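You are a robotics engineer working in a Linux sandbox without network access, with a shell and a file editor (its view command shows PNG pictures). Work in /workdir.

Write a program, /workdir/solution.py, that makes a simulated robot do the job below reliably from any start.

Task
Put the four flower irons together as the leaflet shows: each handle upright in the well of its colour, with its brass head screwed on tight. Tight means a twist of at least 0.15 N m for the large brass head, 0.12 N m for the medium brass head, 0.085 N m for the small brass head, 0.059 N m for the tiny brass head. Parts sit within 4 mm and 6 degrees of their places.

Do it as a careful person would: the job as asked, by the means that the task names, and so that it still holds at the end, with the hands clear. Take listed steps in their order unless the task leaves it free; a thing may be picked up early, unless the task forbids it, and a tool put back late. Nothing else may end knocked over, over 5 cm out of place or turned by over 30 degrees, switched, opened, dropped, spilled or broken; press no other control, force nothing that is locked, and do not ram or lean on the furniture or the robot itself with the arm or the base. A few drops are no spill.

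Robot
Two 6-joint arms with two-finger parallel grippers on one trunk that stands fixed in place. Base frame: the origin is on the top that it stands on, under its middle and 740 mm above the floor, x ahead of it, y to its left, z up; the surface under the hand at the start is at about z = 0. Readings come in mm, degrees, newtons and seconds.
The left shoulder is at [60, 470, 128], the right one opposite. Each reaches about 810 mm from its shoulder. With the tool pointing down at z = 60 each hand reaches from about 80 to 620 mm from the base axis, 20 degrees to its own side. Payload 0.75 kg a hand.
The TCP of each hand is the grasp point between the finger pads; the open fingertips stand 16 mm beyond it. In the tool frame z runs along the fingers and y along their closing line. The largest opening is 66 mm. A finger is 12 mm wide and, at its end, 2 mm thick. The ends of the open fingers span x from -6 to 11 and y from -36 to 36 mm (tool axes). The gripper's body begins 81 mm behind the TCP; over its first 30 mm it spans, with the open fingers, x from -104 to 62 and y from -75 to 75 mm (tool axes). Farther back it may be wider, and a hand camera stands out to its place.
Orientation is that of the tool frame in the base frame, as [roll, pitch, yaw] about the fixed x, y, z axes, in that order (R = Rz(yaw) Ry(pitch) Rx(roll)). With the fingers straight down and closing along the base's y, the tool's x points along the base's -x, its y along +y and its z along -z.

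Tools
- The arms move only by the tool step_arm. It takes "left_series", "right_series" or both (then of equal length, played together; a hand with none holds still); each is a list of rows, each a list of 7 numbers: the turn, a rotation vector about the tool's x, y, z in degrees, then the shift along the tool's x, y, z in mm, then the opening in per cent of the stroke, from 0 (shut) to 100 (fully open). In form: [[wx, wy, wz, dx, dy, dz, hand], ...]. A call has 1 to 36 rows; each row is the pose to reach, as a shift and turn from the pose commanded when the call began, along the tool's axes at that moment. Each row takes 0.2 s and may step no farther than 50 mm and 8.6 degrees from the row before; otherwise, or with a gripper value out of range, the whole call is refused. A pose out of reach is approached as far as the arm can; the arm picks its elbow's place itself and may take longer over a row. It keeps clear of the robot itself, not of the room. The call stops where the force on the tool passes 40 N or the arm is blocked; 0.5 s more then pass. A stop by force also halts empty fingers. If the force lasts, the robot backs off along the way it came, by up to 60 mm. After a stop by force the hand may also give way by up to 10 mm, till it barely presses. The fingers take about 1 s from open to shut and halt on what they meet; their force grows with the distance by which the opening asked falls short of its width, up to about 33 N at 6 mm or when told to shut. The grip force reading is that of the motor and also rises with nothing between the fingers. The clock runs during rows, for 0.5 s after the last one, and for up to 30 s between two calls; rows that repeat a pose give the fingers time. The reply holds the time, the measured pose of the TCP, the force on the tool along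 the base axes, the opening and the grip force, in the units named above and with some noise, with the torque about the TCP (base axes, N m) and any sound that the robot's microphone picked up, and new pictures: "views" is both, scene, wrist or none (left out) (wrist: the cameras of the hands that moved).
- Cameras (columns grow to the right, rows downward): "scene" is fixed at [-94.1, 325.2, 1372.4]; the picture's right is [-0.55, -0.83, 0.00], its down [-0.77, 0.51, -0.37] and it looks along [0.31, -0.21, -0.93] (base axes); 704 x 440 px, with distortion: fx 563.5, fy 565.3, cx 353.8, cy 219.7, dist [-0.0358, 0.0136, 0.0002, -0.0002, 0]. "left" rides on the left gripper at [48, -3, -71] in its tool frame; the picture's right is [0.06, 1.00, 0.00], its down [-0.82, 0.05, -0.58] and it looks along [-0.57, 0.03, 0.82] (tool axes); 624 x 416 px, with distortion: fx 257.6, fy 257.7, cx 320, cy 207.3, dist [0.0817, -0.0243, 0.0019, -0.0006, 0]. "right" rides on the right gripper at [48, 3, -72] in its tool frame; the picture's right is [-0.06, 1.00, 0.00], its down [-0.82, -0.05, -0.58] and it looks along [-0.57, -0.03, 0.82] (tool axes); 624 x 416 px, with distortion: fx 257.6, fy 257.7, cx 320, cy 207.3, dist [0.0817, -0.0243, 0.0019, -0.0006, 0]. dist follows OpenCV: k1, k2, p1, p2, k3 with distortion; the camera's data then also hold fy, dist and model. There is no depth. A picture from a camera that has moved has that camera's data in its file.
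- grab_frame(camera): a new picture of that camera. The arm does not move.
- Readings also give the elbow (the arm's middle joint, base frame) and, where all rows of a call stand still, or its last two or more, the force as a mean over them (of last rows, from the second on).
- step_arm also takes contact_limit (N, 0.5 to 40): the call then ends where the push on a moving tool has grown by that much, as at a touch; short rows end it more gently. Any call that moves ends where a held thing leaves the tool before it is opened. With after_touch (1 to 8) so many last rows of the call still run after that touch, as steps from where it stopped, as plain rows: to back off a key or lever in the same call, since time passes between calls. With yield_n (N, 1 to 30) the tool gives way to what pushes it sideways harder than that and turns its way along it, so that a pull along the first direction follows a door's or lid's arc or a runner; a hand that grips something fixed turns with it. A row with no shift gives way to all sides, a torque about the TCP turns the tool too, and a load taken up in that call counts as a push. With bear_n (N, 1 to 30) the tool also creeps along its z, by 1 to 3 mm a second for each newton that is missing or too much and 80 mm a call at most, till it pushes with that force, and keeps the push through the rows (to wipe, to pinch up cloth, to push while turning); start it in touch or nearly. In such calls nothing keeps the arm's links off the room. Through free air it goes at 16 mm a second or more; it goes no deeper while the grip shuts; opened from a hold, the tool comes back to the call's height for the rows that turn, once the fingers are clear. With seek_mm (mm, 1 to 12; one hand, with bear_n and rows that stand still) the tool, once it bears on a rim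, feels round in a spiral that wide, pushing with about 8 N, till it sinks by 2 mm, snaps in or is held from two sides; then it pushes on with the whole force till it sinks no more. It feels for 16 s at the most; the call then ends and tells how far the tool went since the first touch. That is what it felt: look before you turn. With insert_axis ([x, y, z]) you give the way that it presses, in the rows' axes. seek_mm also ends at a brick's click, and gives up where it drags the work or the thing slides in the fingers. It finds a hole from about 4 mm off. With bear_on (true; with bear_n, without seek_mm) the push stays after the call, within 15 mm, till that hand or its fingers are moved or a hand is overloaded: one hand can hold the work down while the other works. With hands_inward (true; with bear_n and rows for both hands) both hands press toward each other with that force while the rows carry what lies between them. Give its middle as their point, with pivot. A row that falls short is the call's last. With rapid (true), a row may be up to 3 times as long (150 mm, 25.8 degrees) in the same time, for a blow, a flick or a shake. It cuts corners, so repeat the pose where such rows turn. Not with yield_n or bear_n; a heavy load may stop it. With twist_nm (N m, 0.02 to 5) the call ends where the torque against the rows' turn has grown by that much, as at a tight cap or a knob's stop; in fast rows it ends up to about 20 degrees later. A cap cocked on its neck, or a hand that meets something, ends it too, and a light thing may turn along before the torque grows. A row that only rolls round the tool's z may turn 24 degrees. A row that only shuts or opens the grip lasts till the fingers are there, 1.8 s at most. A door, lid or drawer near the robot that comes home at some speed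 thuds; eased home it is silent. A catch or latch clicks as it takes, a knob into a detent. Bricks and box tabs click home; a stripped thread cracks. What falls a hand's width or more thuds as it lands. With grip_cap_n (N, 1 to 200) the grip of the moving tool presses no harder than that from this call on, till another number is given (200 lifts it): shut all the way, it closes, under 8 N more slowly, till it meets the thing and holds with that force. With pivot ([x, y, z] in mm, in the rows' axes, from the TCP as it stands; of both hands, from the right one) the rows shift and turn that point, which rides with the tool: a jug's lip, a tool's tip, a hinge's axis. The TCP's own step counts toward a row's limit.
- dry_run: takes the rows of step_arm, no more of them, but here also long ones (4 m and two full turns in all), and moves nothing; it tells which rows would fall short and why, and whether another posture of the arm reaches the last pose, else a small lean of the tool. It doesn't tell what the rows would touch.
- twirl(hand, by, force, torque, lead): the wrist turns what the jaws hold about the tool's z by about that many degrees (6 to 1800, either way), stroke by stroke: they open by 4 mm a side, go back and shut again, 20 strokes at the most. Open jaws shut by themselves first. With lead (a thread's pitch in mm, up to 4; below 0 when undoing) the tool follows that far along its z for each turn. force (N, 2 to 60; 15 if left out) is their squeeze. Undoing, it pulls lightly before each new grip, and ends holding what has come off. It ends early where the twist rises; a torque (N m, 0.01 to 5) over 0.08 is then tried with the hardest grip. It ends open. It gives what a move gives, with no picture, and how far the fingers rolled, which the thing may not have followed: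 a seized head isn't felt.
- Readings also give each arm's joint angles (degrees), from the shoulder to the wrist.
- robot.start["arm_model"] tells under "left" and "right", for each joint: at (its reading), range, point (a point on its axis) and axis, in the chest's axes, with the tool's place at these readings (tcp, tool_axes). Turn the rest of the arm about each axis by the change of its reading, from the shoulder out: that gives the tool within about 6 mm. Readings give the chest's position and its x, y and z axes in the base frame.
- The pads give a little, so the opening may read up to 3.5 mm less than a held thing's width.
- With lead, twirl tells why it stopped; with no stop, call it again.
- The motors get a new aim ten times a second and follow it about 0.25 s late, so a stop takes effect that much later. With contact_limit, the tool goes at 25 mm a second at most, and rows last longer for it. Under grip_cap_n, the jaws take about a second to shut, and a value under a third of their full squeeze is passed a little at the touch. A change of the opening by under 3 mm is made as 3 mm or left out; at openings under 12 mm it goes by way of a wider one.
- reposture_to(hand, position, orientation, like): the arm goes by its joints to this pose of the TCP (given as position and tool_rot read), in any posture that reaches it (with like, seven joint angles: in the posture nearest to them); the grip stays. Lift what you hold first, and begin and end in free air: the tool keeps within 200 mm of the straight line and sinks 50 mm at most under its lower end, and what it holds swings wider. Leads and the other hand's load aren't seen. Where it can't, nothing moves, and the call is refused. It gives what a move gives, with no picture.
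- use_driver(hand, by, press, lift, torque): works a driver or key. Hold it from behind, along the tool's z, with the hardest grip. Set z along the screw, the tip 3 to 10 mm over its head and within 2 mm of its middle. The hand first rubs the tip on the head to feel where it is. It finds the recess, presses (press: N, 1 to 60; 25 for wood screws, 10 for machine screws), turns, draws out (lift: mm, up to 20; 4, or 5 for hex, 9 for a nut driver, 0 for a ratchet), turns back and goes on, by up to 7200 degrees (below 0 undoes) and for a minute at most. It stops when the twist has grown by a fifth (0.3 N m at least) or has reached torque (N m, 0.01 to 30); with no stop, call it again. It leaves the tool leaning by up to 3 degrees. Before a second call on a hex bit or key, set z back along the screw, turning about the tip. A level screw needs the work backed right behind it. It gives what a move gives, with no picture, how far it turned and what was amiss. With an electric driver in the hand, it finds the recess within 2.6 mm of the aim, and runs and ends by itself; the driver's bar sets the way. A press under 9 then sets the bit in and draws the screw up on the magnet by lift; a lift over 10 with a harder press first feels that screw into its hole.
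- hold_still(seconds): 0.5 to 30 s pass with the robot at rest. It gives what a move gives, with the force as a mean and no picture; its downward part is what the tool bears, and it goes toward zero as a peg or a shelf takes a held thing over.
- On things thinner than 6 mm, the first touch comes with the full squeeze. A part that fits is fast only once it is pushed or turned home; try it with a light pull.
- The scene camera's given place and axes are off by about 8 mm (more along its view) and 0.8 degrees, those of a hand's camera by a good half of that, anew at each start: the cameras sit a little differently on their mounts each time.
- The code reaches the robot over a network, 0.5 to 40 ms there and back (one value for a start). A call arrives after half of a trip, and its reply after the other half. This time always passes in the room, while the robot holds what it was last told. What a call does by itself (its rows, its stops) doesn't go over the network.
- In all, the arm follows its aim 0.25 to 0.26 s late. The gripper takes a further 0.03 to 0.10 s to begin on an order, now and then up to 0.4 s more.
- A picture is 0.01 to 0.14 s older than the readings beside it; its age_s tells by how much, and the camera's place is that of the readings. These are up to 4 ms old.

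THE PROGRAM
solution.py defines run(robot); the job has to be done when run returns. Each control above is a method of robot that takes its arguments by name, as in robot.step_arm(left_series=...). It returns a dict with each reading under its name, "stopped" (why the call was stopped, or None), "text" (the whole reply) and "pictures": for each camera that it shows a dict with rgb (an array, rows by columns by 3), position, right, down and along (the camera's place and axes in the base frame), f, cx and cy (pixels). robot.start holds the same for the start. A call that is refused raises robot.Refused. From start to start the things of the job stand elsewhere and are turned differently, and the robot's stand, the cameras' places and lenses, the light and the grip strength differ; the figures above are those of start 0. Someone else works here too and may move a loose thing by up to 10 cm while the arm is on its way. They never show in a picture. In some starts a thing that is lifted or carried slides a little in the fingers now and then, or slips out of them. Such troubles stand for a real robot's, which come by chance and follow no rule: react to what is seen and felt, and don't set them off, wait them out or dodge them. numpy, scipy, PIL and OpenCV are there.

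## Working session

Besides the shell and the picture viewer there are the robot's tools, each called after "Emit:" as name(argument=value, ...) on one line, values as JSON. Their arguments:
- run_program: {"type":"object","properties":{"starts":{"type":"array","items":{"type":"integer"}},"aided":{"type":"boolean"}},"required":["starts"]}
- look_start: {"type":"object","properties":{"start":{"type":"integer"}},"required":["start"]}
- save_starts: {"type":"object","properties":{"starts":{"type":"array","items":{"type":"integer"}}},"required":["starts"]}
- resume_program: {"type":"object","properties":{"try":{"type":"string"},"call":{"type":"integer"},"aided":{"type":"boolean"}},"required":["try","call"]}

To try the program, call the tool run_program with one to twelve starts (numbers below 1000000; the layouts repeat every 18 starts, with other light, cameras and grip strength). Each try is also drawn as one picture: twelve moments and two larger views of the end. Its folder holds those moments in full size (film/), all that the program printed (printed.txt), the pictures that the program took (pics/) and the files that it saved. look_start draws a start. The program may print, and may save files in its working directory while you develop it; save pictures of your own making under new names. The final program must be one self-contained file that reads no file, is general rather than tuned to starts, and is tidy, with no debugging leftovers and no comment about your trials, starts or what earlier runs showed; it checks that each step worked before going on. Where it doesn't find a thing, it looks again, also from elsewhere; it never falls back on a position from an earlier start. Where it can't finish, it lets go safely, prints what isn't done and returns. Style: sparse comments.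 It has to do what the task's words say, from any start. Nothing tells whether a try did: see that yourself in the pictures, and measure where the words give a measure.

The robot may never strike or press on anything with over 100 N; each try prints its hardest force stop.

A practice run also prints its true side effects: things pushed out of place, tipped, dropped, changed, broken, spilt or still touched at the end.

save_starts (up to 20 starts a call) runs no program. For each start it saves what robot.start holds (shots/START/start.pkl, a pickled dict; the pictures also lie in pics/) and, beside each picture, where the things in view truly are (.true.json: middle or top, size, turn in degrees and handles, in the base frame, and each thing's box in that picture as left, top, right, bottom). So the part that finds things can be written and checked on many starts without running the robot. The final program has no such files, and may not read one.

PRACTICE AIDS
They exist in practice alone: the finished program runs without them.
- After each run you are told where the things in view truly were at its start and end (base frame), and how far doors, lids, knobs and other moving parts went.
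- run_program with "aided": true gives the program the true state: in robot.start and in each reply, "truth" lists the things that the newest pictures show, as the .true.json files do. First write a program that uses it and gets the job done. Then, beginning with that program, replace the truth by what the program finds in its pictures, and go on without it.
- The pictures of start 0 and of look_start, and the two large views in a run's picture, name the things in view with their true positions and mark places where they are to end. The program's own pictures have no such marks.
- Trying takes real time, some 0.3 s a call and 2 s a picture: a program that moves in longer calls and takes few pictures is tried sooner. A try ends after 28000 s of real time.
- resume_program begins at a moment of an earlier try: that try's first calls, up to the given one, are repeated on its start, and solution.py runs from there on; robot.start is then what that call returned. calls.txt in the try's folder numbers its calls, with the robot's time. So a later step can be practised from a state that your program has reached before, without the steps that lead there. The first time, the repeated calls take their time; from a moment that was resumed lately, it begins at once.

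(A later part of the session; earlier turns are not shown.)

Emit:
run_program(starts=[19,20,21,22,23,24], aided=true)

```text
start 19: the program ran to its end; ended at 1778 s after 1243 calls; force stops 1, the hardest at 41 N; side effects: none; picture: runs/028_start19/film.png
truly, at the start (base frame, mm): red iron handle middle [245.0, 294.0, 22.0], turned -89.0 degrees; green iron handle middle [242.0, 414.0, 22.0], turned -89.0 degrees; blue iron handle middle [247.0, 234.0, 22.0], turned -89.0 degrees; yellow iron handle middle [244.0, 354.0, 22.0], turned -89.0 degrees; large brass head middle [427.0, -277.0, 13.0], turned 77.0 degrees; medium brass head middle [259.0, -232.0, 10.0], turned 46.0 degrees; small brass head middle [404.0, -12.0, 8.0], turned 61.0 degrees; tiny brass head middle [358.0, -325.0, 45.0], turned -90.0 degrees; handle rest middle [245.0, 324.0, 7.0], turned -89.0 degrees; drilled block middle [358.0, -295.0, 21.0], turned -90.0 degrees; leaflet middle [604.0, -52.0, 133.0], turned -90.0 degrees
truly, at the end (base frame, mm): red iron handle middle [333.0, 119.0, 76.0], turned 144.0 degrees; green iron handle middle [332.0, 52.0, 76.0], turned -78.0 degrees; blue iron handle middle [334.0, -13.0, 76.0], turned -66.0 degrees; yellow iron handle middle [213.0, 353.0, 22.0], turned -92.0 degrees; large brass head middle [120.0, -329.0, 13.0], turned 140.0 degrees; medium brass head middle [332.0, 52.0, 177.0], turned -42.0 degrees; small brass head middle [334.0, -14.0, 174.0], turned -129.0 degrees; tiny brass head middle [358.0, -325.0, 45.0], turned -90.0 degrees; handle rest middle [245.0, 324.0, 7.0], turned -88.0 degrees; drilled block middle [358.0, -295.0, 21.0], turned -90.0 degrees
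Trouble: the right arm stopped: stopped in row 6 (right hand): the held thing left the tool; the commanded pose is now the measured one
Trouble: the large head is not in its place
Trouble: the large head has moved
Trouble: the large head does not go into its handle
Trouble: the large head has moved
Trouble: the large head does not go into its handle
Trouble: the large head has moved
Trouble: the left arm stopped: stopped in row 6 (left hand): the held thing left the tool; the commanded pose is now the measured one
Trouble: the large head is not where it was
Trouble: the medium head is not where it was
Trouble: the medium head is not where it was
Trouble: the green handle is not in its well
Trouble: the green handle is not in its well
Trouble: the right arm stopped: stopped in row 3 (right hand): the force on the tool passed its limit at 41 N (the readings are from after the stop); the commanded pose is now the measured one
Trouble: the green handle is not in its well
Trouble: the medium head is not on its handle
Trouble: a pose is out of reach
Trouble: a pose is out of reach
Trouble: the left arm stopped: stopped in row 4 (left hand): the held thing left the tool; the commanded pose is now the measured one
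Trouble: the yellow handle is not where it was
Trouble: the yellow handle is not where it was
Trouble: the yellow handle is not where it was
Trouble: the yellow handle is not where it was
Trouble: the yellow handle is not where it was
Trouble: the yellow handle is not where it was
Trouble: the left arm stopped: stopped in row 4 (left hand): the held thing left the tool; the commanded pose is now the measured one
Trouble: the fingers missed the large head
Trouble: the right arm stopped: it fell short
Trouble: the right arm stopped: it fell short
Not done: the large head is not on the red handle.
The medium head is on the green handle, tightened with 0.28 N m.
The small head is on the blue handle, tightened with 0.16 N m.
Not done: the yellow handle is not in its well.

start 20: the program ran to its end; ended at 636 s after 415 calls; force stops 0; side effects: fi handle green is still touched; picture: runs/028_start20/film.png
truly, at the start (base frame, mm): red iron handle middle [263.0, 228.0, 22.0], turned -88.0 degrees; green iron handle middle [259.0, 348.0, 22.0], turned -88.0 degrees; blue iron handle middle [265.0, 168.0, 22.0], turned -88.0 degrees; yellow iron handle middle [261.0, 288.0, 22.0], turned -88.0 degrees; large brass head middle [392.0, -46.0, 13.0], turned 137.0 degrees; medium brass head middle [357.0, -310.0, 10.0], turned 113.0 degrees; small brass head middle [234.0, -10.0, 8.0], turned -81.0 degrees; tiny brass head middle [198.0, -333.0, 45.0], turned -77.0 degrees; leaflet middle [564.0, -44.0, 133.0], turned -89.0 degrees; handle rest middle [262.0, 258.0, 7.0], turned -88.0 degrees; drilled block middle [191.0, -303.0, 21.0], turned -77.0 degrees
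truly, at the end (base frame, mm): red iron handle middle [282.0, 70.0, 76.0], turned 139.0 degrees; green iron handle middle [282.0, 2.0, 82.0], turned -90.0 degrees; blue iron handle middle [265.0, 168.0, 22.0], turned -88.0 degrees; yellow iron handle middle [261.0, 288.0, 22.0], turned -88.0 degrees; large brass head middle [280.0, 73.0, 182.0], turned -50.0 degrees; medium brass head middle [280.0, 0.0, 183.0], turned -44.0 degrees; small brass head middle [417.0, -456.0, 8.0], turned -81.0 degrees; tiny brass head middle [198.0, -333.0, 45.0], turned -77.0 degrees; leaflet middle [564.0, -44.0, 133.0], turned -89.0 degrees; handle rest middle [262.0, 258.0, 7.0], turned -88.0 degrees; drilled block middle [191.0, -303.0, 21.0], turned -77.0 degrees
Trouble: a pose is out of reach
Trouble: a pose is out of reach
Trouble: a pose is out of reach
Trouble: a pose is out of reach
Trouble: a pose is out of reach
Trouble: a pose is out of reach
Trouble: a pose is out of reach
Trouble: a pose is out of reach
Trouble: a pose is out of reach
Trouble: a pose is out of reach
Trouble: a pose is out of reach
Trouble: a pose is out of reach
Trouble: a pose is out of reach
Trouble: a pose is out of reach
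Trouble: a pose is out of reach
Trouble: a pose is out of reach
Trouble: a pose is out of reach
Trouble: a pose is out of reach
Trouble: a pose is out of reach
Trouble: a pose is out of reach
Trouble: a pose is out of reach
Trouble: a pose is out of reach
Trouble: a pose is out of reach
Trouble: a pose is out of reach
Trouble: a pose is out of reach
Trouble: a pose is out of reach
Trouble: a pose is out of reach
Trouble: a pose is out of reach
Trouble: a pose is out of reach
Trouble: a pose is out of reach
Trouble: a pose is out of reach
Trouble: a pose is out of reach
Trouble: a pose is out of reach
Trouble: a pose is out of reach
Trouble: a pose is out of reach
Trouble: a pose is out of reach
The large head is on the red handle, tightened with 0.32 N m.
The medium head is on the green handle, tightened with 0.25 N m.
Not done: the blue handle is not in its well.
Not done: the yellow handle is not in its well.

start 21: the program ran to its end; ended at 598 s after 412 calls; force stops 0; side effects: fi handle green is still touched; picture: runs/028_start21/film.png
truly, at the start (base frame, mm): red iron handle middle [381.0, 222.0, 22.0], turned -75.0 degrees; green iron handle middle [349.0, 338.0, 22.0], turned -75.0 degrees; blue iron handle middle [397.0, 164.0, 22.0], turned -75.0 degrees; yellow iron handle middle [365.0, 280.0, 22.0], turned -75.0 degrees; large brass head middle [96.0, -295.0, 13.0], turned -144.0 degrees; medium brass head middle [493.0, -351.0, 10.0], turned 108.0 degrees; small brass head middle [202.0, -9.0, 8.0], turned -98.0 degrees; tiny brass head middle [327.0, -379.0, 45.0], turned -86.0 degrees; handle rest middle [373.0, 251.0, 7.0], turned -75.0 degrees; drilled block middle [325.0, -349.0, 21.0], turned -86.0 degrees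; leaflet middle [587.0, -30.0, 133.0], turned -90.0 degrees
truly, at the end (base frame, mm): red iron handle middle [282.0, 67.0, 76.0], turned -87.0 degrees; green iron handle middle [282.0, 2.0, 77.0], turned -88.0 degrees; blue iron handle middle [397.0, 164.0, 22.0], turned -75.0 degrees; yellow iron handle middle [365.0, 280.0, 22.0], turned -75.0 degrees; large brass head middle [278.0, 63.0, 182.0], turned -41.0 degrees; medium brass head middle [281.0, 2.0, 178.0], turned -40.0 degrees; small brass head middle [121.0, 220.0, 8.0], turned -156.0 degrees; tiny brass head middle [327.0, -379.0, 45.0], turned -86.0 degrees; handle rest middle [373.0, 251.0, 7.0], turned -75.0 degrees; leaflet middle [587.0, -30.0, 133.0], turned -90.0 degrees; drilled block middle [325.0, -349.0, 21.0], turned -86.0 degrees
Trouble: a pose is out of reach
Trouble: a pose is out of reach
Trouble: a pose is out of reach
Trouble: a pose is out of reach
Trouble: a pose is out of reach
Trouble: a pose is out of reach
Trouble: a pose is out of reach
Trouble: a pose is out of reach
Trouble: a pose is out of reach
Trouble: a pose is out of reach
Trouble: a pose is out of reach
Trouble: a pose is out of reach
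Trouble: a pose is out of reach
Trouble: a pose is out of reach
Trouble: a pose is out of reach
Trouble: a pose is out of reach
Trouble: a pose is out of reach
Trouble: a pose is out of reach
Trouble: a pose is out of reach
Trouble: a pose is out of reach
Trouble: a pose is out of reach
Trouble: a pose is out of reach
Trouble: a pose is out of reach
Trouble: a pose is out of reach
Trouble: a pose is out of reach
Trouble: a pose is out of reach
Trouble: a pose is out of reach
Trouble: a pose is out of reach
Trouble: a pose is out of reach
Trouble: a pose is out of reach
Trouble: a pose is out of reach
Trouble: a pose is out of reach
Trouble: a pose is out of reach
Trouble: a pose is out of reach
Trouble: a pose is out of reach
Trouble: a pose is out of reach
The large head is on the red handle, tightened with 0.22 N m.
The medium head is on the green handle, tightened with 0.19 N m.
Not done: the blue handle is not in its well.
Not done: the yellow handle is not in its well.

start 22: the program ran to its end; ended at 988 s after 714 calls; force stops 0; side effects: none; picture: runs/028_start22/film.png
truly, at the start (base frame, mm): red iron handle middle [254.0, 272.0, 22.0], turned -62.0 degrees; green iron handle middle [197.0, 377.0, 22.0], turned -62.0 degrees; blue iron handle middle [283.0, 219.0, 22.0], turned -62.0 degrees; yellow iron handle middle [226.0, 324.0, 22.0], turned -62.0 degrees; large brass head middle [252.0, -434.0, 13.0], turned -156.0 degrees; medium brass head middle [420.0, -273.0, 10.0], turned -59.0 degrees; small brass head middle [392.0, -430.0, 8.0], turned 69.0 degrees; tiny brass head middle [292.0, -254.0, 45.0], turned -73.0 degrees; drilled block middle [283.0, -225.0, 21.0], turned -73.0 degrees; leaflet middle [598.0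, 121.0, 133.0], turned -86.0 degrees; handle rest middle [240.0, 298.0, 7.0], turned -62.0 degrees; grey stock box middle [648.0, -430.0, 29.0], turned -88.0 degrees
truly, at the end (base frame, mm): red iron handle middle [334.0, 119.0, 76.0], turned 162.0 degrees; green iron handle middle [333.0, 53.0, 76.0], turned -54.0 degrees; blue iron handle middle [334.0, -13.0, 76.0], turned -65.0 degrees; yellow iron handle middle [333.0, -79.0, 76.0], turned -97.0 degrees; large brass head middle [334.0, 119.0, 182.0], turned -71.0 degrees; medium brass head middle [333.0, 53.0, 177.0], turned -55.0 degrees; small brass head middle [334.0, -13.0, 174.0], turned -52.0 degrees; tiny brass head middle [334.0, -79.0, 171.0], turned -116.0 degrees; handle rest middle [240.0, 298.0, 7.0], turned -62.0 degrees; drilled block middle [282.0, -226.0, 21.0], turned -73.0 degrees
Trouble: a pose is out of reach
Trouble: a pose is out of reach
Trouble: a pose is out of reach
The large head is on the red handle, tightened with 0.26 N m.
The medium head is on the green handle, tightened with 0.23 N m.
The small head is on the blue handle, tightened with 0.15 N m.
The tiny head is on the yellow handle, tightened with 0.13 N m.

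start 23: the program ran to its end; ended at 1189 s after 850 calls; force stops 0; side effects: none; picture: runs/028_start23/film.png
truly, at the start (base frame, mm): red iron handle middle [259.0, 255.0, 22.0], turned -74.0 degrees; green iron handle middle [225.0, 370.0, 22.0], turned -74.0 degrees; blue iron handle middle [275.0, 197.0, 22.0], turned -74.0 degrees; yellow iron handle middle [242.0, 312.0, 22.0], turned -74.0 degrees; large brass head middle [366.0, -159.0, 13.0], turned -60.0 degrees; medium brass head middle [521.0, -330.0, 10.0], turned 142.0 degrees; small brass head middle [303.0, -287.0, 8.0], turned -99.0 degrees; tiny brass head middle [189.0, -302.0, 45.0], turned -55.0 degrees; handle rest middle [250.0, 284.0, 7.0], turned -74.0 degrees; leaflet middle [545.0, 75.0, 133.0], turned -93.0 degrees; drilled block middle [172.0, -278.0, 21.0], turned -55.0 degrees
truly, at the end (base frame, mm): red iron handle middle [283.0, 69.0, 76.0], turned 154.0 degrees; green iron handle middle [283.0, 2.0, 76.0], turned -95.0 degrees; blue iron handle middle [284.0, -64.0, 76.0], turned -73.0 degrees; yellow iron handle middle [283.0, -129.0, 76.0], turned -91.0 degrees; large brass head middle [283.0, 69.0, 182.0], turned -19.0 degrees; medium brass head middle [283.0, 2.0, 177.0], turned -62.0 degrees; small brass head middle [284.0, -64.0, 174.0], turned -67.0 degrees; tiny brass head middle [283.0, -129.0, 171.0], turned 136.0 degrees; drilled block middle [172.0, -278.0, 21.0], turned -55.0 degrees; handle rest middle [249.0, 285.0, 7.0], turned -74.0 degrees; cream rose middle [162.0, 805.0, 71.0], turned 180.0 degrees
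Trouble: a pose is out of reach
Trouble: a pose is out of reach
Trouble: the right arm stopped: it fell short
Trouble: the right arm stopped: stopped in row 3 (right hand): the held thing left the tool; the commanded pose is now the measured one
The large head is on the red handle, tightened with 0.23 N m.
The medium head is on the green handle, tightened with 0.21 N m.
The small head is on the blue handle, tightened with 0.20 N m.
The tiny head is on the yellow handle, tightened with 0.10 N m.

start 24: the program ran to its end; ended at 1379 s after 740 calls; force stops 10, the hardest at 52 N; side effects: fi block is still touched; fi head is still touched; picture: runs/028_start24/film.png
truly, at the start (base frame, mm): red iron handle middle [289.0, 367.0, 22.0], turned -103.0 degrees; green iron handle middle [316.0, 484.0, 22.0], turned -103.0 degrees; blue iron handle middle [276.0, 308.0, 22.0], turned -103.0 degrees; yellow iron handle middle [303.0, 425.0, 22.0], turned -103.0 degrees; large brass head middle [331.0, -358.0, 13.0], turned -114.0 degrees; medium brass head middle [479.0, -160.0, 10.0], turned -156.0 degrees; small brass head middle [386.0, 120.0, 8.0], turned -119.0 degrees; tiny brass head middle [223.0, -275.0, 45.0], turned -80.0 degrees; grey stock box middle [598.0, -380.0, 29.0], turned -88.0 degrees; handle rest middle [296.0, 396.0, 7.0], turned -103.0 degrees; leaflet middle [551.0, 141.0, 133.0], turned -98.0 degrees; black stock box middle [578.0, -698.0, 29.0], turned -93.0 degrees; drilled block middle [217.0, -245.0, 21.0], turned -80.0 degrees
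truly, at the end (base frame, mm): red iron handle middle [283.0, 169.0, 76.0], turned 141.0 degrees; green iron handle middle [283.0, 104.0, 76.0], turned -74.0 degrees; blue iron handle middle [283.0, 37.0, 76.0], turned -104.0 degrees; yellow iron handle middle [283.0, -29.0, 76.0], turned -29.0 degrees; large brass head middle [283.0, 168.0, 182.0], turned -58.0 degrees; medium brass head middle [171.0, -252.0, 43.0], turned -156.0 degrees; small brass head middle [284.0, 38.0, 174.0], turned -106.0 degrees; tiny brass head middle [226.0, -274.0, 45.0], turned -80.0 degrees; drilled block middle [221.0, -244.0, 21.0], turned -80.0 degrees; handle rest middle [296.0, 396.0, 7.0], turned -103.0 degrees
not where it was
Trouble: the medium head is not where it was
Trouble: the medium head is not where it was
Trouble: the medium head is not where it was
Trouble: the medium head is not where it was
Trouble: the yellow handle is not where it was
Trouble: the yellow handle has moved
Trouble: the fingers missed the yellow handle
Trouble: the tiny head is not where it was
Trouble: the tiny head is not where it was
Trouble: a pose is out of reach
Trouble: the tiny head is not where it was
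Trouble: the tiny head is not where it was
Trouble: the right arm stopped: stopped in row 5 (right hand): the force on the tool passed its limit at 41 N (the readings are from after the stop); the commanded pose is now the measured one
Trouble: the right arm stopped: stopped in row 4 (right hand): the force on the tool passed its limit at 40 N (the readings are from after the stop); the commanded pose is now the measured one
Trouble: the right arm stopped: stopped in row 3 (right hand): the force on the tool passed its limit at 51 N (the readings are from after the stop); the commanded pose is now the measured one
Trouble: the right arm stopped: stopped in row 4 (right hand): the force on the tool passed its limit at 42 N (the readings are from after the stop); the commanded pose is now the measured one
Trouble: the right arm stopped: stopped in row 2 (right hand): the force on the tool passed its limit at 52 N (the readings are from after the stop); the commanded pose is now the measured one
Trouble: the right arm stopped: stopped in row 3 (right hand): the force on the tool passed its limit at 40 N (the readings are from after the stop); the commanded pose is now the measured one
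Trouble: the right arm stopped: stopped in row 4 (right hand): the force on the tool passed its limit at 41 N (the readings are from after the stop); the commanded pose is now the measured one
Trouble: the right arm stopped: stopped in row 4 (right hand): the force on the tool passed its limit at 41 N (the readings are from after the stop); the commanded pose is now the measured one
Trouble: the right arm stopped: stopped in row 2 (right hand): the force on the tool passed its limit at 49 N (the readings are from after the stop); the commanded pose is now the measured one
The large head is on the red handle, tightened with 0.32 N m.
Not done: the medium head is not on the green handle.
The small head is on the blue handle, tightened with 0.18 N m.
Not done: the tiny head is not on the yellow handle.
```

```bash
cd /workdir; for s in 20 21 22; do f=runs/028_start$s/dbg.txt; n=$(grep -n "TROUBLE a pose" $f | head -1 | cut -d: -f1); echo "== $s"; sed -n "$((n-9)),$((n+4))p" $f | cut -c1-190; done
```

```text
== 20
   left 1 rows at [284.5   -1.23 213.05] lag [-1.88 -2.37 -1.39] F [-5.3  7.3  0.7] w 24.3 18.1 t 591.2  
   left 1 rows at [285.33  -2.15 211.5 ] lag [-1.08 -3.27 -2.99] F [ 3.3 -9.6  7.3] w 24.3 17.9 t 592.0  
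   left 1 rows at [285.37  -1.9  211.49] lag [-1.08 -2.97 -2.99] F [ 2.2 -4.1  1.6] w 24.3 17.4 t 592.7  
   left 1 rows at [285.55  -1.67 211.58] lag [-0.88 -2.77 -2.89] F [-3.3  4.7 -0.3] w 24.3 18.0 t 593.5  
   left 1 rows at [285.73  -1.26 211.57] lag [-0.68 -2.37 -2.89] F [-4.1  6.1  0.3] w 24.3 17.7 t 594.2  
#      checked 0.25243603520320085
   [call 379 picture {'camera': 'left'}]
#    stroke idle 0.053 twist 0.252 w 24.3 [285.73  -1.26 211.57] TRUE head [281.0, 0.0, 182.0] -45.0 1 handle [283.0, 2.0, 81.0] -91.0 1
   left 3 rows at [285.04  -0.53 214.06] lag [-1.38 -1.67 -0.39] F [-3.6  9.5 -4.7] w 42.2 0.1 t 595.6  {'grip_cap_n': 200}
# TROUBLE a pose is out of reach
   left 3 rows at [285.83  -0.62 211.75] lag [-0.58 -1.77 -2.69] F [-2.4  4.  -2.5] w 60.3 0.1 t 597.1  {'grip_cap_n': 200}
# TROUBLE a pose is out of reach
   left 3 rows at [286.12  -1.54 211.28] lag [-0.28 -2.67 -3.19] F [ 1.6 -4.5  2.8] w 65.9 0.1 t 598.5  {'grip_cap_n': 200}
# TROUBLE a pose is out of reach
== 21
   left 1 rows at [282.21   2.75 217.13] lag [ 0.27  0.23 -0.16] F [-4.2  8.4 -0.6] w 27.0 16.6 t 553.9  
   left 1 rows at [282.23   2.75 217.13] lag [ 0.27  0.23 -0.16] F [-2.3  2.8  0.2] w 27.0 16.4 t 554.6  
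   left 1 rows at [282.24   2.85 217.13] lag [ 0.27  0.33 -0.16] F [-2.4  2.6  0.1] w 27.0 16.5 t 555.3  
   left 1 rows at [282.21   3.04 217.22] lag [ 0.27  0.53 -0.06] F [-4.6  8.9 -0.5] w 27.0 16.7 t 556.0  
   left 1 rows at [282.9    1.64 216.24] lag [ 0.97 -0.87 -1.06] F [ 3.4 -7.7  7.9] w 27.0 17.0 t 556.7  
#      checked 0.1860615451741801
   [call 376 picture {'camera': 'left'}]
#    stroke idle 0.065 twist 0.186 w 27.0 [282.9    1.64 216.24] TRUE head [282.0, 1.0, 177.0] -40.0 1 handle [282.0, 2.0, 76.0] -88.0 1
   left 3 rows at [282.52   2.54 216.23] lag [ 0.57  0.03 -1.06] F [-4.   6.7 -3.9] w 42.2 0.1 t 558.0  {'grip_cap_n': 200}
# TROUBLE a pose is out of reach
   left 3 rows at [282.61   2.44 216.23] lag [ 0.67 -0.07 -1.06] F [ 1.7 -2.6  2.2] w 59.9 0.0 t 559.8  {'grip_cap_n': 200}
# TROUBLE a pose is out of reach
   left 3 rows at [282.61   2.44 216.23] lag [ 0.67 -0.07 -1.06] F [ 1.9 -4.5  1.8] w 65.9 0.1 t 561.1  {'grip_cap_n': 200}
# TROUBLE a pose is out of reach
== 22
   right 1 rows at [328.02 -19.51 220.43] lag [-1.37  3.65 -5.47] F [0.6 1.7 1. ] w 20.6 23.0 t 731.5  
   right 1 rows at [327.91 -19.71 220.43] lag [-1.47  3.45 -5.47] F [-3.1 -5.7  0. ] w 20.6 23.1 t 732.2  
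   right 1 rows at [328.09 -19.5  220.53] lag [-1.27  3.65 -5.37] F [-0.2 -0.3  1.3] w 20.6 22.3 t 733.0  
   right 1 rows at [327.98 -19.59 220.63] lag [-1.37  3.55 -5.27] F [-4.9 -7.8 -2.2] w 20.4 22.5 t 733.8  
   right 1 rows at [328.72 -19.01 220.63] lag [-0.67  4.15 -5.27] F [-0.2 -1.   0.4] w 20.4 22.6 t 734.5  
#      checked 0.1534736544686226
   [call 517 picture {'camera': 'right'}]
#    stroke idle 0.056 twist 0.153 w 20.4 [328.72 -19.01 220.63] TRUE head [334.0, -18.0, 174.0] -52.0 2 handle [334.0, -15.0, 76.0] -65.0 2
   right 3 rows at [329.32 -19.79 220.87] lag [-0.07  3.35 -5.07] F [0.7 1.7 1. ] w 35.5 0.0 t 735.9  {'grip_cap_n': 200}
# TROUBLE a pose is out of reach
   right 3 rows at [328.12 -21.08 224.96] lag [-1.27  2.05 -0.97] F [-5.1 -8.5 -3.7] w 53.5 0.0 t 737.2  {'grip_cap_n': 200}
# TROUBLE a pose is out of reach
   right 3 rows at [329.32 -20.38 224.68] lag [-0.07  2.75 -1.27] F [2.4 4.6 2.2] w 65.5 0.0 t 738.6  {'grip_cap_n': 200}
# TROUBLE a pose is out of reach
```

```bash
cd /workdir; grep '^#' runs/028_start19/dbg.txt | grep -v '^#      tip\|stroke\|checked' | sed -E 's/([0-9]\.[0-9]{2})[0-9]+/\1/g' | cut -c1-175 | head -70
```

```text
# boxed in? large head 7.30 5.44
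# pick large head right cost 5.44 axis [-0.98 -0.    0.17] tool z [-0.15 -0.03 -0.99] 24.0
# lay down large head [ 231.21 -348.85   23.14]
# TROUBLE the right arm stopped: stopped in row 6 (right hand): the held thing left the tool; the commanded pose is now the measured one
# boxed in? small head 11.68 6.16
# pick small head left cost 6.05 axis [-0.94 -0.   -0.34] tool z [-0.24 -0.41 -0.88] 21.0
# lay down small head [ 167.23 -136.57   25.91]
# pick red handle left cost 1.24 axis [-0.97 -0.   -0.26] tool z [-0.26 -0.01 -0.97] 42.8
# insert cost 1.39 tool z [-0.74 -0.63 -0.24]
# confirm red handle (array([-0.41,  1.15, -1.  ]), np.float64(0.94))
# pick large head right cost 2.29 axis [-0.77  0.    0.64] tool z [-0.01  0.48 -0.88] 60.0
# set cost 0.84 tool z [-0.38  0.83 -0.41]
# steady red handle left cost 1.09 tool z [-0.74 -0.62 -0.26]
#   gauge [-16.11  39.16   9.48] bore [333.16 114.88 148.19] clues 6 [ 0.58 -2.24  3.6  -0.32  3.26 -2.13] axis [-0.21  0.4  -0.89] TRUE [-15.19  35.61  16.55] tilts 34 0
#   gauge [-4.2  -0.92  4.67] bore [342.49 104.91 148.19] clues 4 [ 2.33 -2.49  0.   -0.43] axis [ 0.06 -0.15 -0.99] TRUE [ 5.15 -9.31 10.9 ] tilts 7 0
#   gauge [-3.55 -0.79 11.65] bore [340.36 106.58 148.19] clues 4 [-0.53  0.42  0.    0.08] axis [-0.05  0.01 -1.  ] TRUE [ 4.72 -8.36 18.31] tilts 16 0
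#   gauge [ 1.34 -2.77 13.46] bore [336.48 109.76 148.19] clues 4 [-0.97  0.8   0.    0.16] axis [-0.06  0.02 -1.  ] TRUE [ 7.24 -9.   19.34] tilts 14 0
#   gauge [-2.18 -1.91 12.15] bore [336.87 109.41 148.19] clues 4 [ 0.1  -0.09  0.   -0.02] axis [-0.01 -0.03 -1.  ] TRUE [ 5.31 -7.59 17.28] tilts 12 0
# confirm large head None
# TROUBLE the large head is not in its place
# pick large head left cost 2.12 axis [-0.98  0.    0.17] tool z [-0.06 -0.12 -0.99] 60.0
# TROUBLE the large head has moved
# pick large head left cost 5.22 axis [-0.98  0.    0.17] tool z [-0.16 -0.41 -0.9 ] 51.0
# set cost 1.05 tool z [ 0.27 -0.74 -0.62]
# steady red handle right cost 1.36 tool z [ 0.91  0.33 -0.26]
#   gauge [15.1  13.91 15.51] bore [324.07 140.97 140.98] clues 4 [-1.7   4.28  0.   -0.58] axis [ 0.09  0.39 -0.92] TRUE [ 2.53 24.   14.33] tilts 1 0
#   gauge [-3.54 -1.19 20.25] bore [338.3  119.33 140.98] clues 4 [ 3.56 -5.41  0.    0.81] axis [ 0.14 -0.3  -0.94] TRUE [-4.38 -3.59 20.96] tilts 23 0
#   gauge [-12.31  34.89  21.75] bore [333.33 121.06 140.95] clues 5 [-1.24  0.43 -0.01  0.13 -0.02] axis [-0.22  0.47 -0.85] TRUE [-11.62  21.    19.35] tilts 14 0
#   gauge [  1.67 -10.83   5.56] bore [332.82 120.61 141.  ] clues 5 [-0.13 -0.11  0.03  0.01  0.02] axis [-0.02 -0.15 -0.99] TRUE [  2.22 -20.27   8.8 ] tilts 31 0
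#   gauge [  7.7  -23.83  -7.03] bore [328.44 137.24 161.03] clues 6 [-1.09  4.16 10.01 -0.47  9.78 -6.14] axis [ 0.05 -0.1  -0.99] TRUE [  3.26 -13.    14.56] tilts 23 0
#   gauge [ 6.81 -2.3  14.91] bore [330.97 127.66 159.17] clues 6 [ 0.63 -2.39 -0.93  0.21 -0.93  0.89] axis [ 0.1  -0.17 -0.98] TRUE [ 0.87  3.62 34.22] tilts 17 0
#   gauge [-18.22  10.37  13.04] bore [331.34 125.82 159.3 ] clues 5 [ 0.09 -0.46  0.07 -0.    0.1 ] axis [-0.19  0.1  -0.98] TRUE [-18.17  10.96  31.38] tilts 10 0
#   gauge [ 4.86 -8.69 10.96] bore [329.47 128.36 161.95] clues 6 [-0.47  0.63  1.33 -0.04  1.61 -1.05] axis [ 0.04 -0.09 -0.99] TRUE [ 1.94 -2.47 32.49] tilts 13 0
#   gauge [ 3.75 36.34 18.61] bore [330.37 126.35 162.12] clues 5 [ 0.22 -0.5   0.09 -0.    0.11] axis [ 0.07  0.43 -0.9 ] TRUE [-0.66 28.07 37.17] tilts 7 0
#   gauge [ 1.22 -4.36 13.65] bore [331.3  129.95 161.69] clues 5 [ 0.23  0.9  -0.22 -0.04 -0.19] axis [ 0.04 -0.02 -1.  ] TRUE [-3.06 -8.09 38.3 ] tilts 33 0
#   gauge [ 8.2  -2.73  9.96] bore [332.16 130.3  161.65] clues 5 [ 0.22  0.09 -0.02 -0.02 -0.01] axis [ 0.12 -0.02 -0.99] TRUE [ 0.92 -5.06 34.62] tilts 32 0
#   gauge [-12.02  18.63  15.58] bore [333.03 130.3  161.65] clues 5 [ 0.22 -0.   -0.   -0.02 -0.  ] axis [-0.13  0.23 -0.96] TRUE [-14.52   9.21  39.01] tilts 32 0
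#   gauge [-1.64 -8.   12.88] bore [331.99 132.37 161.3 ] clues 5 [-0.26  0.52 -0.17  0.02 -0.13] axis [-0.04 -0.08 -1.  ] TRUE [ -3.79 -11.13  40.46] tilts 43 0
#   gauge [ 1.86 -4.36 10.7 ] bore [331.36 131.71 161.39] clues 5 [-0.16 -0.17  0.04  0.02  0.03] axis [ 0.01 -0.07 -1.  ] TRUE [-1.54 -7.28 36.36] tilts 38 0
#   gauge [ 3.52 -3.41 12.58] bore [331.47 130.93 161.5 ] clues 5 [ 0.03 -0.19  0.06 -0.    0.04] axis [ 0.05 -0.07 -1.  ] TRUE [-1.46 -5.4  37.44] tilts 34 0
#   gauge [ 8.14 -2.28 12.  ] bore [331.59 130.26 161.59] clues 5 [ 0.03 -0.17  0.04 -0.    0.04] axis [ 0.12 -0.03 -0.99] TRUE [ 0.04 -4.46 35.65] tilts 30 0
#   gauge [-11.78  18.42  15.64] bore [332.95 129.92 161.63] clues 5 [ 0.34 -0.09  0.02 -0.03  0.02] axis [-0.13  0.22 -0.97] TRUE [-14.21   9.78  38.86] tilts 30 0
#   gauge [ 2.74 -3.11 11.7 ] bore [331.98 131.54 161.37] clues 5 [-0.24  0.41 -0.13  0.02 -0.1 ] axis [ 0.01 -0.02 -1.  ] TRUE [-0.73 -8.12 38.26] tilts 40 0
#   gauge [ 6.24 -2.95 10.06] bore [331.82 131.83 161.32] clues 5 [-0.04  0.07 -0.02  0.   -0.02] axis [ 0.1  -0.04 -0.99] TRUE [-0.27 -4.17 34.53] tilts 35 0
#   gauge [-13.06  19.93  13.9 ] bore [332.56 131.06 161.43] clues 5 [ 0.19 -0.19  0.06 -0.02  0.05] axis [-0.14  0.25 -0.96] TRUE [-14.68  11.19  36.27] tilts 31 0
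#   gauge [-1.34 -1.36 12.77] bore [331.26 134.07 160.85] clues 5 [-0.33  0.75 -0.29  0.02 -0.19] axis [-0.06 -0.   -1.  ] TRUE [-1.92 -6.16 39.34] tilts 44 0
#   gauge [ -6.97 -14.08  14.01] bore [330.03 134.14 160.8 ] clues 5 [-0.31  0.02 -0.03  0.03 -0.02] axis [-0.1  -0.17 -0.98] TRUE [ -5.66 -12.48  41.22] tilts 43 0
#   gauge [  6.59 -28.38  36.66] bore [332.38 120.95 149.69] clues 6 [ 0.59 -3.3  -5.55  0.47 -3.99  2.55] axis [ 0.14 -0.54 -0.83] TRUE [  5.73 -25.55  44.67] tilts 34 0
#   gauge [ 6.47 35.73 20.51] bore [331.87 122.16 149.6 ] clues 5 [-0.13  0.3  -0.04  0.   -0.07] axis [ 0.1   0.48 -0.87] TRUE [ 1.88 25.26 25.44] tilts 1 0
# TROUBLE the large head does not go into its handle
# lay down large head [450.47 382.74  29.69]
# pick large head left cost 1.32 axis [-0.98 -0.    0.17] tool z [-0.07 -0.02 -1.  ] 60.0
# TROUBLE the large head has moved
# pick large head left cost 0.96 axis [-0.77 -0.    0.64] tool z [ 0.32 -0.31 -0.89] 60.0
# set cost 1.25 tool z [ 0.3  -0.75 -0.59]
# steady red handle right cost 1.76 tool z [ 0.95  0.17 -0.26]
#   gauge [-4.66 11.87 13.49] bore [331.78 120.5  141.39] clues 5 [ 0.23 -0.84  0.2   0.01  0.19] axis [-0.05  0.1  -0.99] TRUE [-0.2  -4.06 14.55] tilts 27 0
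#   gauge [-3.54 -7.88 11.02] bore [331.94 120.15 141.44] clues 5 [ 0.04 -0.09  0.03 -0.    0.02] axis [-0.04 -0.13 -0.99] TRUE [  2.08 -20.13  12.67] tilts 34 0
#   gauge [  2.48 -22.06  -3.96] bore [326.72 133.54 158.14] clues 6 [-1.3   3.35  8.35  1.24  8.11 -5.31] axis [-0.02 -0.11 -0.99] TRUE [  3.91 -18.34  11.56] tilts 27 0
#   gauge [-3.5  -8.23 12.93] bore [328.9  127.55 159.28] clues 6 [ 0.54 -1.5   0.57  0.04  0.56 -0.12] axis [-0.01 -0.2  -0.98] TRUE [ 0.37 -4.62 27.21] tilts 22 0
#   gauge [-2.84 -0.86 -0.88] bore [322.94 133.97 172.03] clues 6 [-1.49  1.6   6.38  2.1   8.41 -5.89] axis [-0.1   0.08 -0.99] TRUE [-1.76  6.67 27.62] tilts 15 0
#   gauge [-20.08  35.4   21.15] bore [324.78 129.85 172.47] clues 5 [ 0.46 -1.03  0.22  0.03  0.23] axis [-0.2   0.4  -0.89] TRUE [-11.78  27.61  47.45] tilts 22 0
#   gauge [-10.17  -3.01  14.99] bore [323.4  134.99 171.69] clues 5 [-0.34  1.29 -0.39 -0.05 -0.29] axis [-0.14  0.02 -0.99] TRUE [-1.02 -5.23 49.76] tilts 47 0
#   gauge [  8.05 -24.12  24.06] bore [325.2  131.17 165.91] clues 6 [ 0.45 -0.95 -2.89 -0.3  -1.97  1.19] axis [ 0.14 -0.36 -0.92] TRUE [ 13.63 -18.57  54.01] tilts 53 0
#   gauge [ 15.78 -35.83  23.47] bore [325.24 128.2  166.17] clues 5 [ 0.01 -0.74  0.13  0.05  0.12] axis [ 0.21 -0.5  -0.84] TRUE [ 16.45 -20.3   45.05] tilts 34 0
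#   gauge [-4.53 15.55 19.18] bore [324.67 126.23 160.58] clues 6 [-0.14 -0.49 -2.79 -9.6  -6.79 12.77] axis [-0.07  0.16 -0.98] TRUE [-2.55 24.   36.04] tilts 23 0
#   gauge [ 1.67 16.29  3.86] bore [317.3  132.15 175.08] clues 6 [ -1.84   1.48   7.25   6.73  10.37 -10.7 ] axis [-0.07  0.29 -0.95] TRUE [-1.38 22.17 34.48] tilts 21 0
#   gauge [ -4.65 -10.75  37.46] bore [334.12 117.4  156.16] clues 6 [ 4.2  -3.69 -9.46 -2.63 -9.35  6.86] axis [ 0.16 -0.35 -0.92] TRUE [ 3.83 -8.87 47.94] tilts 26 0
#   gauge [ 4.14 13.82  8.91] bore [323.34 129.09 163.33] clues 6 [ -2.69   2.92   3.58   9.92   8.43 -13.83] axis [-0.07  0.33 -0.94] TRUE [ 3.57 16.93 27.06] tilts 16 0
#   gauge [-12.03  35.45  18.75] bore [327.1  126.84 163.73] clues 5 [ 0.94 -0.56  0.2  -0.03  0.22] axis [-0.09  0.41 -0.91] TRUE [-6.26 24.95 34.72] tilts 19 0
```

```bash
cd /workdir; f=runs/028_start19/dbg.txt; n=$(grep -n "# pick large head right cost 5" $f | head -1 | cut -d: -f1); sed -n "$((n)),$((n+30))p" $f | grep -v '^left_\|^right_' | cut -c1-190; echo ...;  n=$(grep -n "# pick large head right cost 2.2" $f | head -1 | cut -d: -f1); sed -n "$((n)),$((n+62))p" $f | cut -c1-170
```

```text
# pick large head right cost 5.442777016700635 axis [-0.98 -0.    0.17] tool z [-0.15 -0.03 -0.99] 24.0
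   right 3 rows at [ 202.85 -400.6   298.73] lag [-1.91 -2.53 -1.17] F [-1.2  0.  -1.5] w 23.7 0.0 t 156.0  {'grip_cap_n': 200}
   right 13 rows at [ 437.54 -257.73   88.58] lag [-2.23 -2.75  0.64] F [-5.4 -2.7 -1.4] w 23.7 0.0 t 159.1  
   [call 64 picture {'camera': 'right'}]
      refit large head 10 shift [-0.28 -0.39 -0.66] axis [-0.41 -0.02 -0.61] 58 0.98
   right 5 rows at [ 435.17 -265.47   49.55] lag [0.75 3.79 4.8 ] F [-0.6 -0.1  1.3] w 23.7 0.1 t 160.7  
     settle [1.94 2.05 2.62]
   [call 66 picture {'camera': 'right'}]
      refit large head 10 shift [ 0.17  0.39 -1.13] axis [-0.42 -0.04 -0.69] 61 1.0
   right 3 rows at [ 430.33 -268.04   21.85] lag [3.4  0.2  4.32] F [ 0.5 -0.6  1.4] w 23.7 0.0 t 161.8  
     settle [ 0.8  -1.27  0.19]
   right 3 rows at [ 430.13 -267.73   21.45] lag [3.2  0.5  3.92] F [ 1.5 -0.3  5.3] w 10.1 33.4 t 163.2  {'grip_cap_n': 200}
   right 7 rows at [ 427.53 -268.66   78.64] lag [ -3.07  -1.34 -13.1 ] F [ 0.3 -0.3 -6.9] w 10.1 32.9 t 165.1  
   [call 70 picture {'camera': 'right'}]
      refit large head 10 shift [ 0.72  0.3  -1.25] axis [0.04 0.19 0.24] 68 0.92
      refit large head 10 shift [ 0.72  0.3  -1.24] axis [0.05 0.19 0.25] 68 0.92
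      refit large head 10 shift [ 0.7   0.3  -1.22] axis [0.06 0.19 0.35] 66 0.89
    hold [36.43  0.27  3.45] [-0.98  0.    0.18] slant 79.5763100422707 w 10.1 True
# lay down large head [ 231.21 -348.85   23.14]
   right 26 rows at [ 394.18 -280.42  149.84] lag [162.55  68.62  54.05] F [-0.5  0.5 -0.9] w 0.0 26.1 t 167.7 stopped in row 6 (right hand): the held thing left the tool; the commanded pose
t: 167.7
...
# pick large head right cost 2.290287262517304 axis [-0.77  0.    0.64] tool z [-0.01  0.48 -0.88] 60.0
   left 25 rows at [196.49 399.75 302.15] lag [ 0.11 -0.86  1.07] F [ 2.2 -0.7  2.1] w 41.4 0.0 t 248.3  
   right 3 rows at [ 298.11 -187.58  159.21] lag [ 0.89 -1.07  2.53] F [-0.5 -2.2  0.8] w 60.5 0.0 t 250.2  {'grip_cap_n': 200}
   right 25 rows at [ 460.19 -284.57   92.32] lag [1.09 3.74 5.98] F [1.  0.3 2.3] w 60.5 0.1 t 255.8  
   [call 119 picture {'camera': 'right'}]
      refit large head 10 shift [ 0.35  2.98 -0.27] axis [-5.22  1.75 -0.94] 71 0.97
   right 6 rows at [ 459.35 -266.38   47.21] lag [ 2.13 -0.41  5.62] F [-1.2 -0.3  1.8] w 60.5 0.1 t 257.6  
     settle [-1.21 -1.93  0.29]
   [call 121 picture {'camera': 'right'}]
      refit large head 10 shift [-0.4  -0.85  0.3 ] axis [-0.3  -0.1  -0.92] 51 0.96
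   right 3 rows at [ 459.07 -254.09   28.67] lag [ 2.97 -1.54  7.28] F [-1.6 -2.1  6.1] w 60.0 0.0 t 258.8  
     settle [ 0.27 -1.77  2.51]
   right 1 rows at [ 459.19 -254.08   28.67] lag [ 3.07 -1.54  7.28] F [-0.6 -3.8  5.8] w 60.0 0.2 t 259.5  
     settle [ 0.39 -1.76  2.51]
   right 1 rows at [ 459.19 -254.08   28.67] lag [ 3.07 -1.54  7.28] F [-1.8 -3.2  6.7] w 60.0 0.0 t 260.2  
     settle [ 0.39 -1.76  2.51]
   right 3 rows at [ 459.36 -253.39   27.88] lag [ 3.27 -0.84  6.48] F [-2.1 -1.6  3. ] w 37.0 32.7 t 261.7  {'grip_cap_n': 200}
   right 7 rows at [ 455.37 -253.38   84.6 ] lag [ -3.75  -2.19 -13.29] F [ 0.2  0.4 -5.9] w 37.0 32.5 t 263.6  
   [call 127 picture {'camera': 'right'}]
      refit large head 10 shift [-0.14  0.34 -0.96] axis [-4.95  0.92 -6.82] 37 0.7
      refit large head 10 shift [-0.19  0.29 -0.94] axis [ -8.5    0.3  -13.46] 40 0.6
      refit large head 10 shift [-0.13  0.36 -1.04] axis [-1.56  1.01 -1.95] 34 0.87
      refit large head 26 shift [-0.13  0.33 -1.02] axis [ -8.66   1.78 -13.88] 38 0.55
      refit large head 26 shift [-0.13  0.33 -0.99] axis [-6.28 -3.96 -9.33] 37 0.61
      refit large head 26 shift [-0.2   0.29 -0.88] axis [-1.32  2.54 -1.71] 31 0.79
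    hold [2.03 0.29 8.09] [-0.91  0.01  0.41] slant 65.71284810173226 w 37.0 True
# set cost 0.8424961804428637 tool z [-0.38  0.83 -0.41]
# steady red handle left cost 1.0943510870398154 tool z [-0.74 -0.62 -0.26]
   left 3 rows at [196.09 399.98 299.85] lag [-0.29 -0.66 -1.23] F [ 0.9 -0.5  2.3] w 48.3 0.1 t 265.6  {'grip_cap_n': 200}
   left 26 rows at [368.74 151.88 118.21] lag [-0.07 -1.06  2.87] F [0.7 0.2 2.9] w 48.3 0.1 t 271.4  
   [call 130 picture {'camera': 'left'}]
      refit red handle 10 shift [ 0.81  0.   -0.77] axis [-0.37 -0.04 -0.  ] 55 0.98
   left 5 rows at [337.43 125.42 106.22] lag [ 2.77  1.72 -9.2 ] F [ 5.8 -2.1 -2.3] w 48.3 0.0 t 273.0  
     settle [ 0.19  0.81 -4.76]
   left 1 rows at [337.2  124.35 110.68] lag [ 2.88  0.93 -9.85] F [ 5.7 -2.4 -3. ] w 48.3 0.0 t 273.7  
     settle [-0.03 -0.25 -0.3 ]
   left 3 rows at [337.32 124.04 111.06] lag [ 2.98  0.63 -9.45] F [ 6.9 -1.8 -0.8] w 26.0 32.7 t 275.2  {'grip_cap_n': 200}
   right 34 rows at [333.51 113.65 253.7 ] lag [ -0.73  -0.14 -10.55] F [-7.6 -8.6 -4.9] w 37.0 32.9 t 282.6  
   [call 135 picture {'camera': 'right'}]
      refit large head 10 shift [0.5  0.09 0.47] axis [5.15 1.13 9.06] 21 0.45
      refit large head 10 shift [0.33 0.   0.73] axis [ -4.07  -0.28 -12.88] 35 0.44
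      refit large head 10 shift [0.5  0.11 0.59] axis [ 6.12  2.   10.37] 31 0.69
      refit large head 26 shift [ 0.36 -0.    0.77] axis [ 6.3   2.44 10.58] 32 0.71
      refit large head 26 shift [0.51 0.09 0.55] axis [ 0.52 -1.84  1.09] 24 0.36
      refit large head 26 shift [ 0.34 -0.01  0.68] axis [ 7.11 -4.18 11.55] 29 0.71
    hold [2.36 0.29 8.82] [-0.98  0.    0.19] slant 79.25073595004505 w 37.0 True
=== checkpoint over call 135
   right 8 rows at [338.27 114.7  227.9 ] lag [-2.35  2.38 -9.49] F [ 0.9  2.2 -0.3] w 37.0 33.0 t 284.9  
     settle [ 4.96 -1.1  -2.48]
   right 1 rows at [336.61 114.2  226.54] lag [  5.09  -0.02 -14.11] F [ 3.9  3.7 -2.3] w 37.0 33.2 t 285.6  
     settle [ 2.01 -1.57 -3.79]
   [call 138 picture {'camera': 'right'}]
      refit large head 10 shift [ 0.01  0.15 -0.06] axis [ 2.79 -1.28  9.79] 32 0.45
      refit large head 10 shift [ 0.14  0.09 -0.08] axis [  0.51  -1.25 -23.73] 25 0.31
      refit large head 10 shift [ 0.    0.16 -0.05] axis [11.03 -1.28 24.43] 33 0.8
    hold [2.37 0.45 8.77] [-0.79 -0.02  0.61] slant 52.196712307666196 w 37.0 True
   [call 139 picture {'camera': 'left'}]
      bore [-0.75 -3.25] 1.2
      refit large head 10 shift [-2.64 -2.92  5.22] axis [-1.98  5.27  3.26] 27 0.46
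      refit large head 26 shift [-2.47 -3.64  6.72] axis [-2.32  5.22  3.33] 30 0.52
      refit red handle 10 shift [ 1.25 -2.43  1.36] axis [-1.26 -1.89 -0.02] 41 0.77
#   gauge [-16.11  39.16   9.48] bore [333.16 114.88 148.19] clues 6 [ 0.58 -2.24  3.6  -0.32  3.26 -2.13] axis [-0.21  0.4  -0.89] TRUE [-15.19  35.61  16.55] tilts 34 0
   right 15 rows at [334.06 106.73 237.73] lag [ 4.41 -1.58 -8.73] F [ -7.2 -10.   -5.6] w 37.0 32.7 t 289.4  
```

```bash
cd /workdir; f=runs/028_start19/dbg.txt; n=$(grep -n "# confirm large head None" $f | head -1 | cut -d: -f1); sed -n "$((n-34)),$((n+50))p" $f | grep -v refit | cut -c1-170
```

```text
    hold [2.3  0.36 8.87] [-0.85 -0.11  0.52] slant 58.22374478461512 w 37.0 True
   [call 160 picture {'camera': 'left'}]
      bore [-7.5 -4. ] 0.24
#   gauge [-2.18 -1.91 12.15] bore [336.87 109.41 148.19] clues 4 [ 0.1  -0.09  0.   -0.02] axis [-0.01 -0.03 -1.  ] TRUE [ 5.31 -7.59 17.28] tilts 12 0
   right 2 rows at [338.92 102.82 224.51] lag [ -0.64   4.21 -24.32] F [ 8.9  9.8 -1.5] w 37.0 32.8 t 305.1  
     settle [-0.85  0.35 -7.47]
   right 1 rows at [338.95 101.87 223.03] lag [ -0.11   3.54 -25.24] F [ 7.6 10.5 -1.7] w 37.0 33.2 t 305.8  
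     settle [-0.66 -0.36 -8.94]
   right 1 rows at [338.25 101.45 223.63] lag [ -1.35   2.5  -28.46] F [-0.9 -0.1 -5.7] w 37.0 32.8 t 306.5  
     settle [-1.72 -0.96 -8.34]
#      tip [-1.72 -0.96 -5.34] F [-0.9 -0.1 -5.7]
   right 3 rows at [338.96 101.16 224.12] lag [ -0.65   2.2  -24.3 ] F [ 2.2  2.2 -3.8] w 37.0 33.1 t 307.6  
#      tip [-0.92 -1.22 -4.85] F [ 2.2  2.2 -3.8]
#      tip [-0.92 -1.22 -4.85] F [ 2.2  2.2 -3.8]
#      tip [-0.92 -1.22 -4.85] F [ 2.2  2.2 -3.8]
   right 3 rows at [339.48 101.4  221.84] lag [ -0.15   2.4  -22.6 ] F [ 7.2  7.7 -1. ] w 37.0 32.8 t 308.8  
#      tip [-0.06 -0.63 -7.11] F [ 7.2  7.7 -1. ]
   right 4 rows at [341.44  99.11 220.46] lag [  3.61   0.65 -24.  ] F [ 7.6  8.  -2.2] w 37.0 32.9 t 310.3  
#      tip [ 4.06 -2.19 -8.46] F [ 7.6  8.  -2.2]
   right 2 rows at [340.67  97.26 226.24] lag [  2.92  -0.48 -29.46] F [ 0.9  0.7 -5.8] w 37.0 33.2 t 311.2  
#      tip [ 2.91 -5.19 -2.79] F [ 0.9  0.7 -5.8]
   right 4 rows at [342.73  97.45 218.15] lag [ 3.23 -1.   -7.43] F [ 1.6  2.  -1.3] w 37.0 33.0 t 312.5  
   right 3 rows at [342.54  97.59 217.79] lag [ 3.03 -0.9  -7.83] F [1.6 1.7 1.2] w 57.0 0.0 t 314.0  {'grip_cap_n': 200}
   right 3 rows at [345.81  65.72 241.72] lag [  0.14   4.03 -11.33] F [5.3 6.9 1.1] w 57.0 0.1 t 315.1  
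   left 3 rows at [335.31 124.59 112.75] lag [ 0.98  1.13 -7.75] F [ 1.7 -1.1 -1.5] w 46.2 0.0 t 316.5  {'grip_cap_n': 200}
   left 3 rows at [362.45 148.91 125.38] lag [-1.18 -0.91 -1.81] F [-5.3  2.7  0.7] w 46.2 0.1 t 317.6  
   [call 173 picture {'camera': 'right'}]
# confirm large head None
# TROUBLE the large head is not in its place
   left 25 rows at [197.26 399.74 303.52] lag [ 1.93 -1.27  2.46] F [1.3 0.3 2.5] w 46.2 0.1 t 323.2  
   right 14 rows at [ 195.1  -398.89  300.19] lag [ 1.24  2.06 -0.09] F [1.2 1.3 2. ] w 57.0 0.1 t 326.6  
=== checkpoint step call 175
   left 12 rows at [266.54 241.1  292.01] lag [0.82 0.43 0.38] F [-0.7  0.3 -0.3] w 46.2 0.0 t 329.6  
   [call 177 picture {'camera': 'left'}]
   right 14 rows at [263.66   1.17 287.7 ] lag [ 0.16 -3.32 -4.47] F [-1.6 -5.  -1.6] w 57.0 0.0 t 333.1  
   [call 179 picture {'camera': 'right'}]
   right 4 rows at [261.5   -3.71 231.27] lag [-3.32 -0.04 -4.15] F [-4. -5. -2.] w 57.0 0.0 t 334.7  
   [call 181 picture {'camera': 'right'}]
   left 4 rows at [262.31 247.92 230.74] lag [1.58 1.27 1.61] F [0.3 0.2 1.5] w 46.2 0.0 t 336.3  
   [call 183 picture {'camera': 'left'}]
   candidate large head [338.68  -3.23  67.26] [-0.38 -0.93 -0.04] 53 0.44 2
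   candidate large head [318.92  43.87  97.33] [ 0.   -0.97 -0.23] 35 0.21 2
   candidate large head [317.98 -19.08 112.91] [ 0.25 -0.12 -0.96] 32 0.24 2
   candidate medium head [339.93  -2.13  74.09] [-0.46 -0.88 -0.04] 41 0.3 2
   candidate medium head [311.55  73.71 118.69] [-0.09 -0.97 -0.24] 32 0.18 2
   candidate medium head [320.49 -13.59 104.28] [ 0.23 -0.32 -0.92] 38 0.26 2
   candidate medium head [324.64  35.22  96.39] [ 0.03 -0.9  -0.44] 23 0.15 2
   candidate small head [301.87 -22.21 135.86] [ 0.28 -0.25 -0.93] 24 0.17 2
   candidate small head [309.54  80.56 127.63] [-0.1  -0.95 -0.29] 31 0.17 2
   candidate small head [ 161.32 -111.2    39.28] [0.34 0.93 0.12] 52 0.7 1
   candidate small head [ 155.21 -144.21   20.65] [ 0.45  0.89 -0.03] 63 0.84 1
   candidate tiny head [334.81 -21.81  51.84] [-0.41 -0.06  0.91] 49 0.31 2
   candidate tiny head [179.07   2.61 103.12] [0.08 0.87 0.48] 21 0.35 1
   candidate tiny head [171.94 -35.53  81.4 ] [ 0.12 -0.66 -0.74] 55 0.73 1
   candidate tiny head [166.86 -63.78  65.5 ] [ 0.14 -0.65 -0.75] 51 0.68 1
   found small head [ 155.21 -144.21   20.65] [ 0.45  0.89 -0.03] 0.5668094758064516
   found tiny head [171.94 -35.53  81.4 ] [ 0.12 -0.66 -0.74] 0.47265625
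   found large head [338.68  -3.23  67.26] [-0.38 -0.93 -0.04] 0.2820281124497992
=== checkpoint step call 183
# pick large head left cost 2.1271917971998997 axis [-0.98  0.    0.17] tool z [-0.06 -0.12 -0.99] 60.0
   right 11 rows at [ 199.45 -397.19  307.06] lag [3.27 2.6  3.93] F [1.8 1.  1.8] w 57.0 0.1 t 342.1  
   left 3 rows at [261.81 248.11 229.27] lag [1.08 1.47 0.11] F [0.3 0.2 0.7] w 60.3 0.1 t 343.4  {'grip_cap_n': 200}
   left 10 rows at [339.77   4.6  140.23] lag [ 0.09  2.51 -4.94] F [-5.9  7.6 -2.6] w 60.3 0.1 t 346.0  
   [call 187 picture {'camera': 'left'}]
# TROUBLE the large head has moved
   left 16 rows at [198.05 399.8  303.65] lag [ 1.5  -1.13  1.62] F [ 1.6 -1.1  2.5] w 60.3 0.1 t 349.8  
=== checkpoint step call 188
# pick large head left cost 5.2279080801648234 axis [-0.98  0.    0.17] tool z [-0.16 -0.41 -0.9 ] 51.0
   left 3 rows at [197.72 400.71 302.75] lag [ 1.2  -0.23  0.72] F [ 1.2 -2.   1.6] w 51.3 0.0 t 352.4  {'grip_cap_n': 200}
   left 17 rows at [347.73  28.59 122.3 ] lag [-0.2   4.91 -4.31] F [-4.9  4.8 -1.1] w 51.3 0.1 t 356.4  
   [call 191 picture {'camera': 'left'}]
   left 4 rows at [345.12   4.99  97.59] lag [ 0.86  4.15 -5.12] F [-4.1  6.1 -0.7] w 51.3 0.0 t 357.8  
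     settle [ 1.09 -0.2  -0.77]
```

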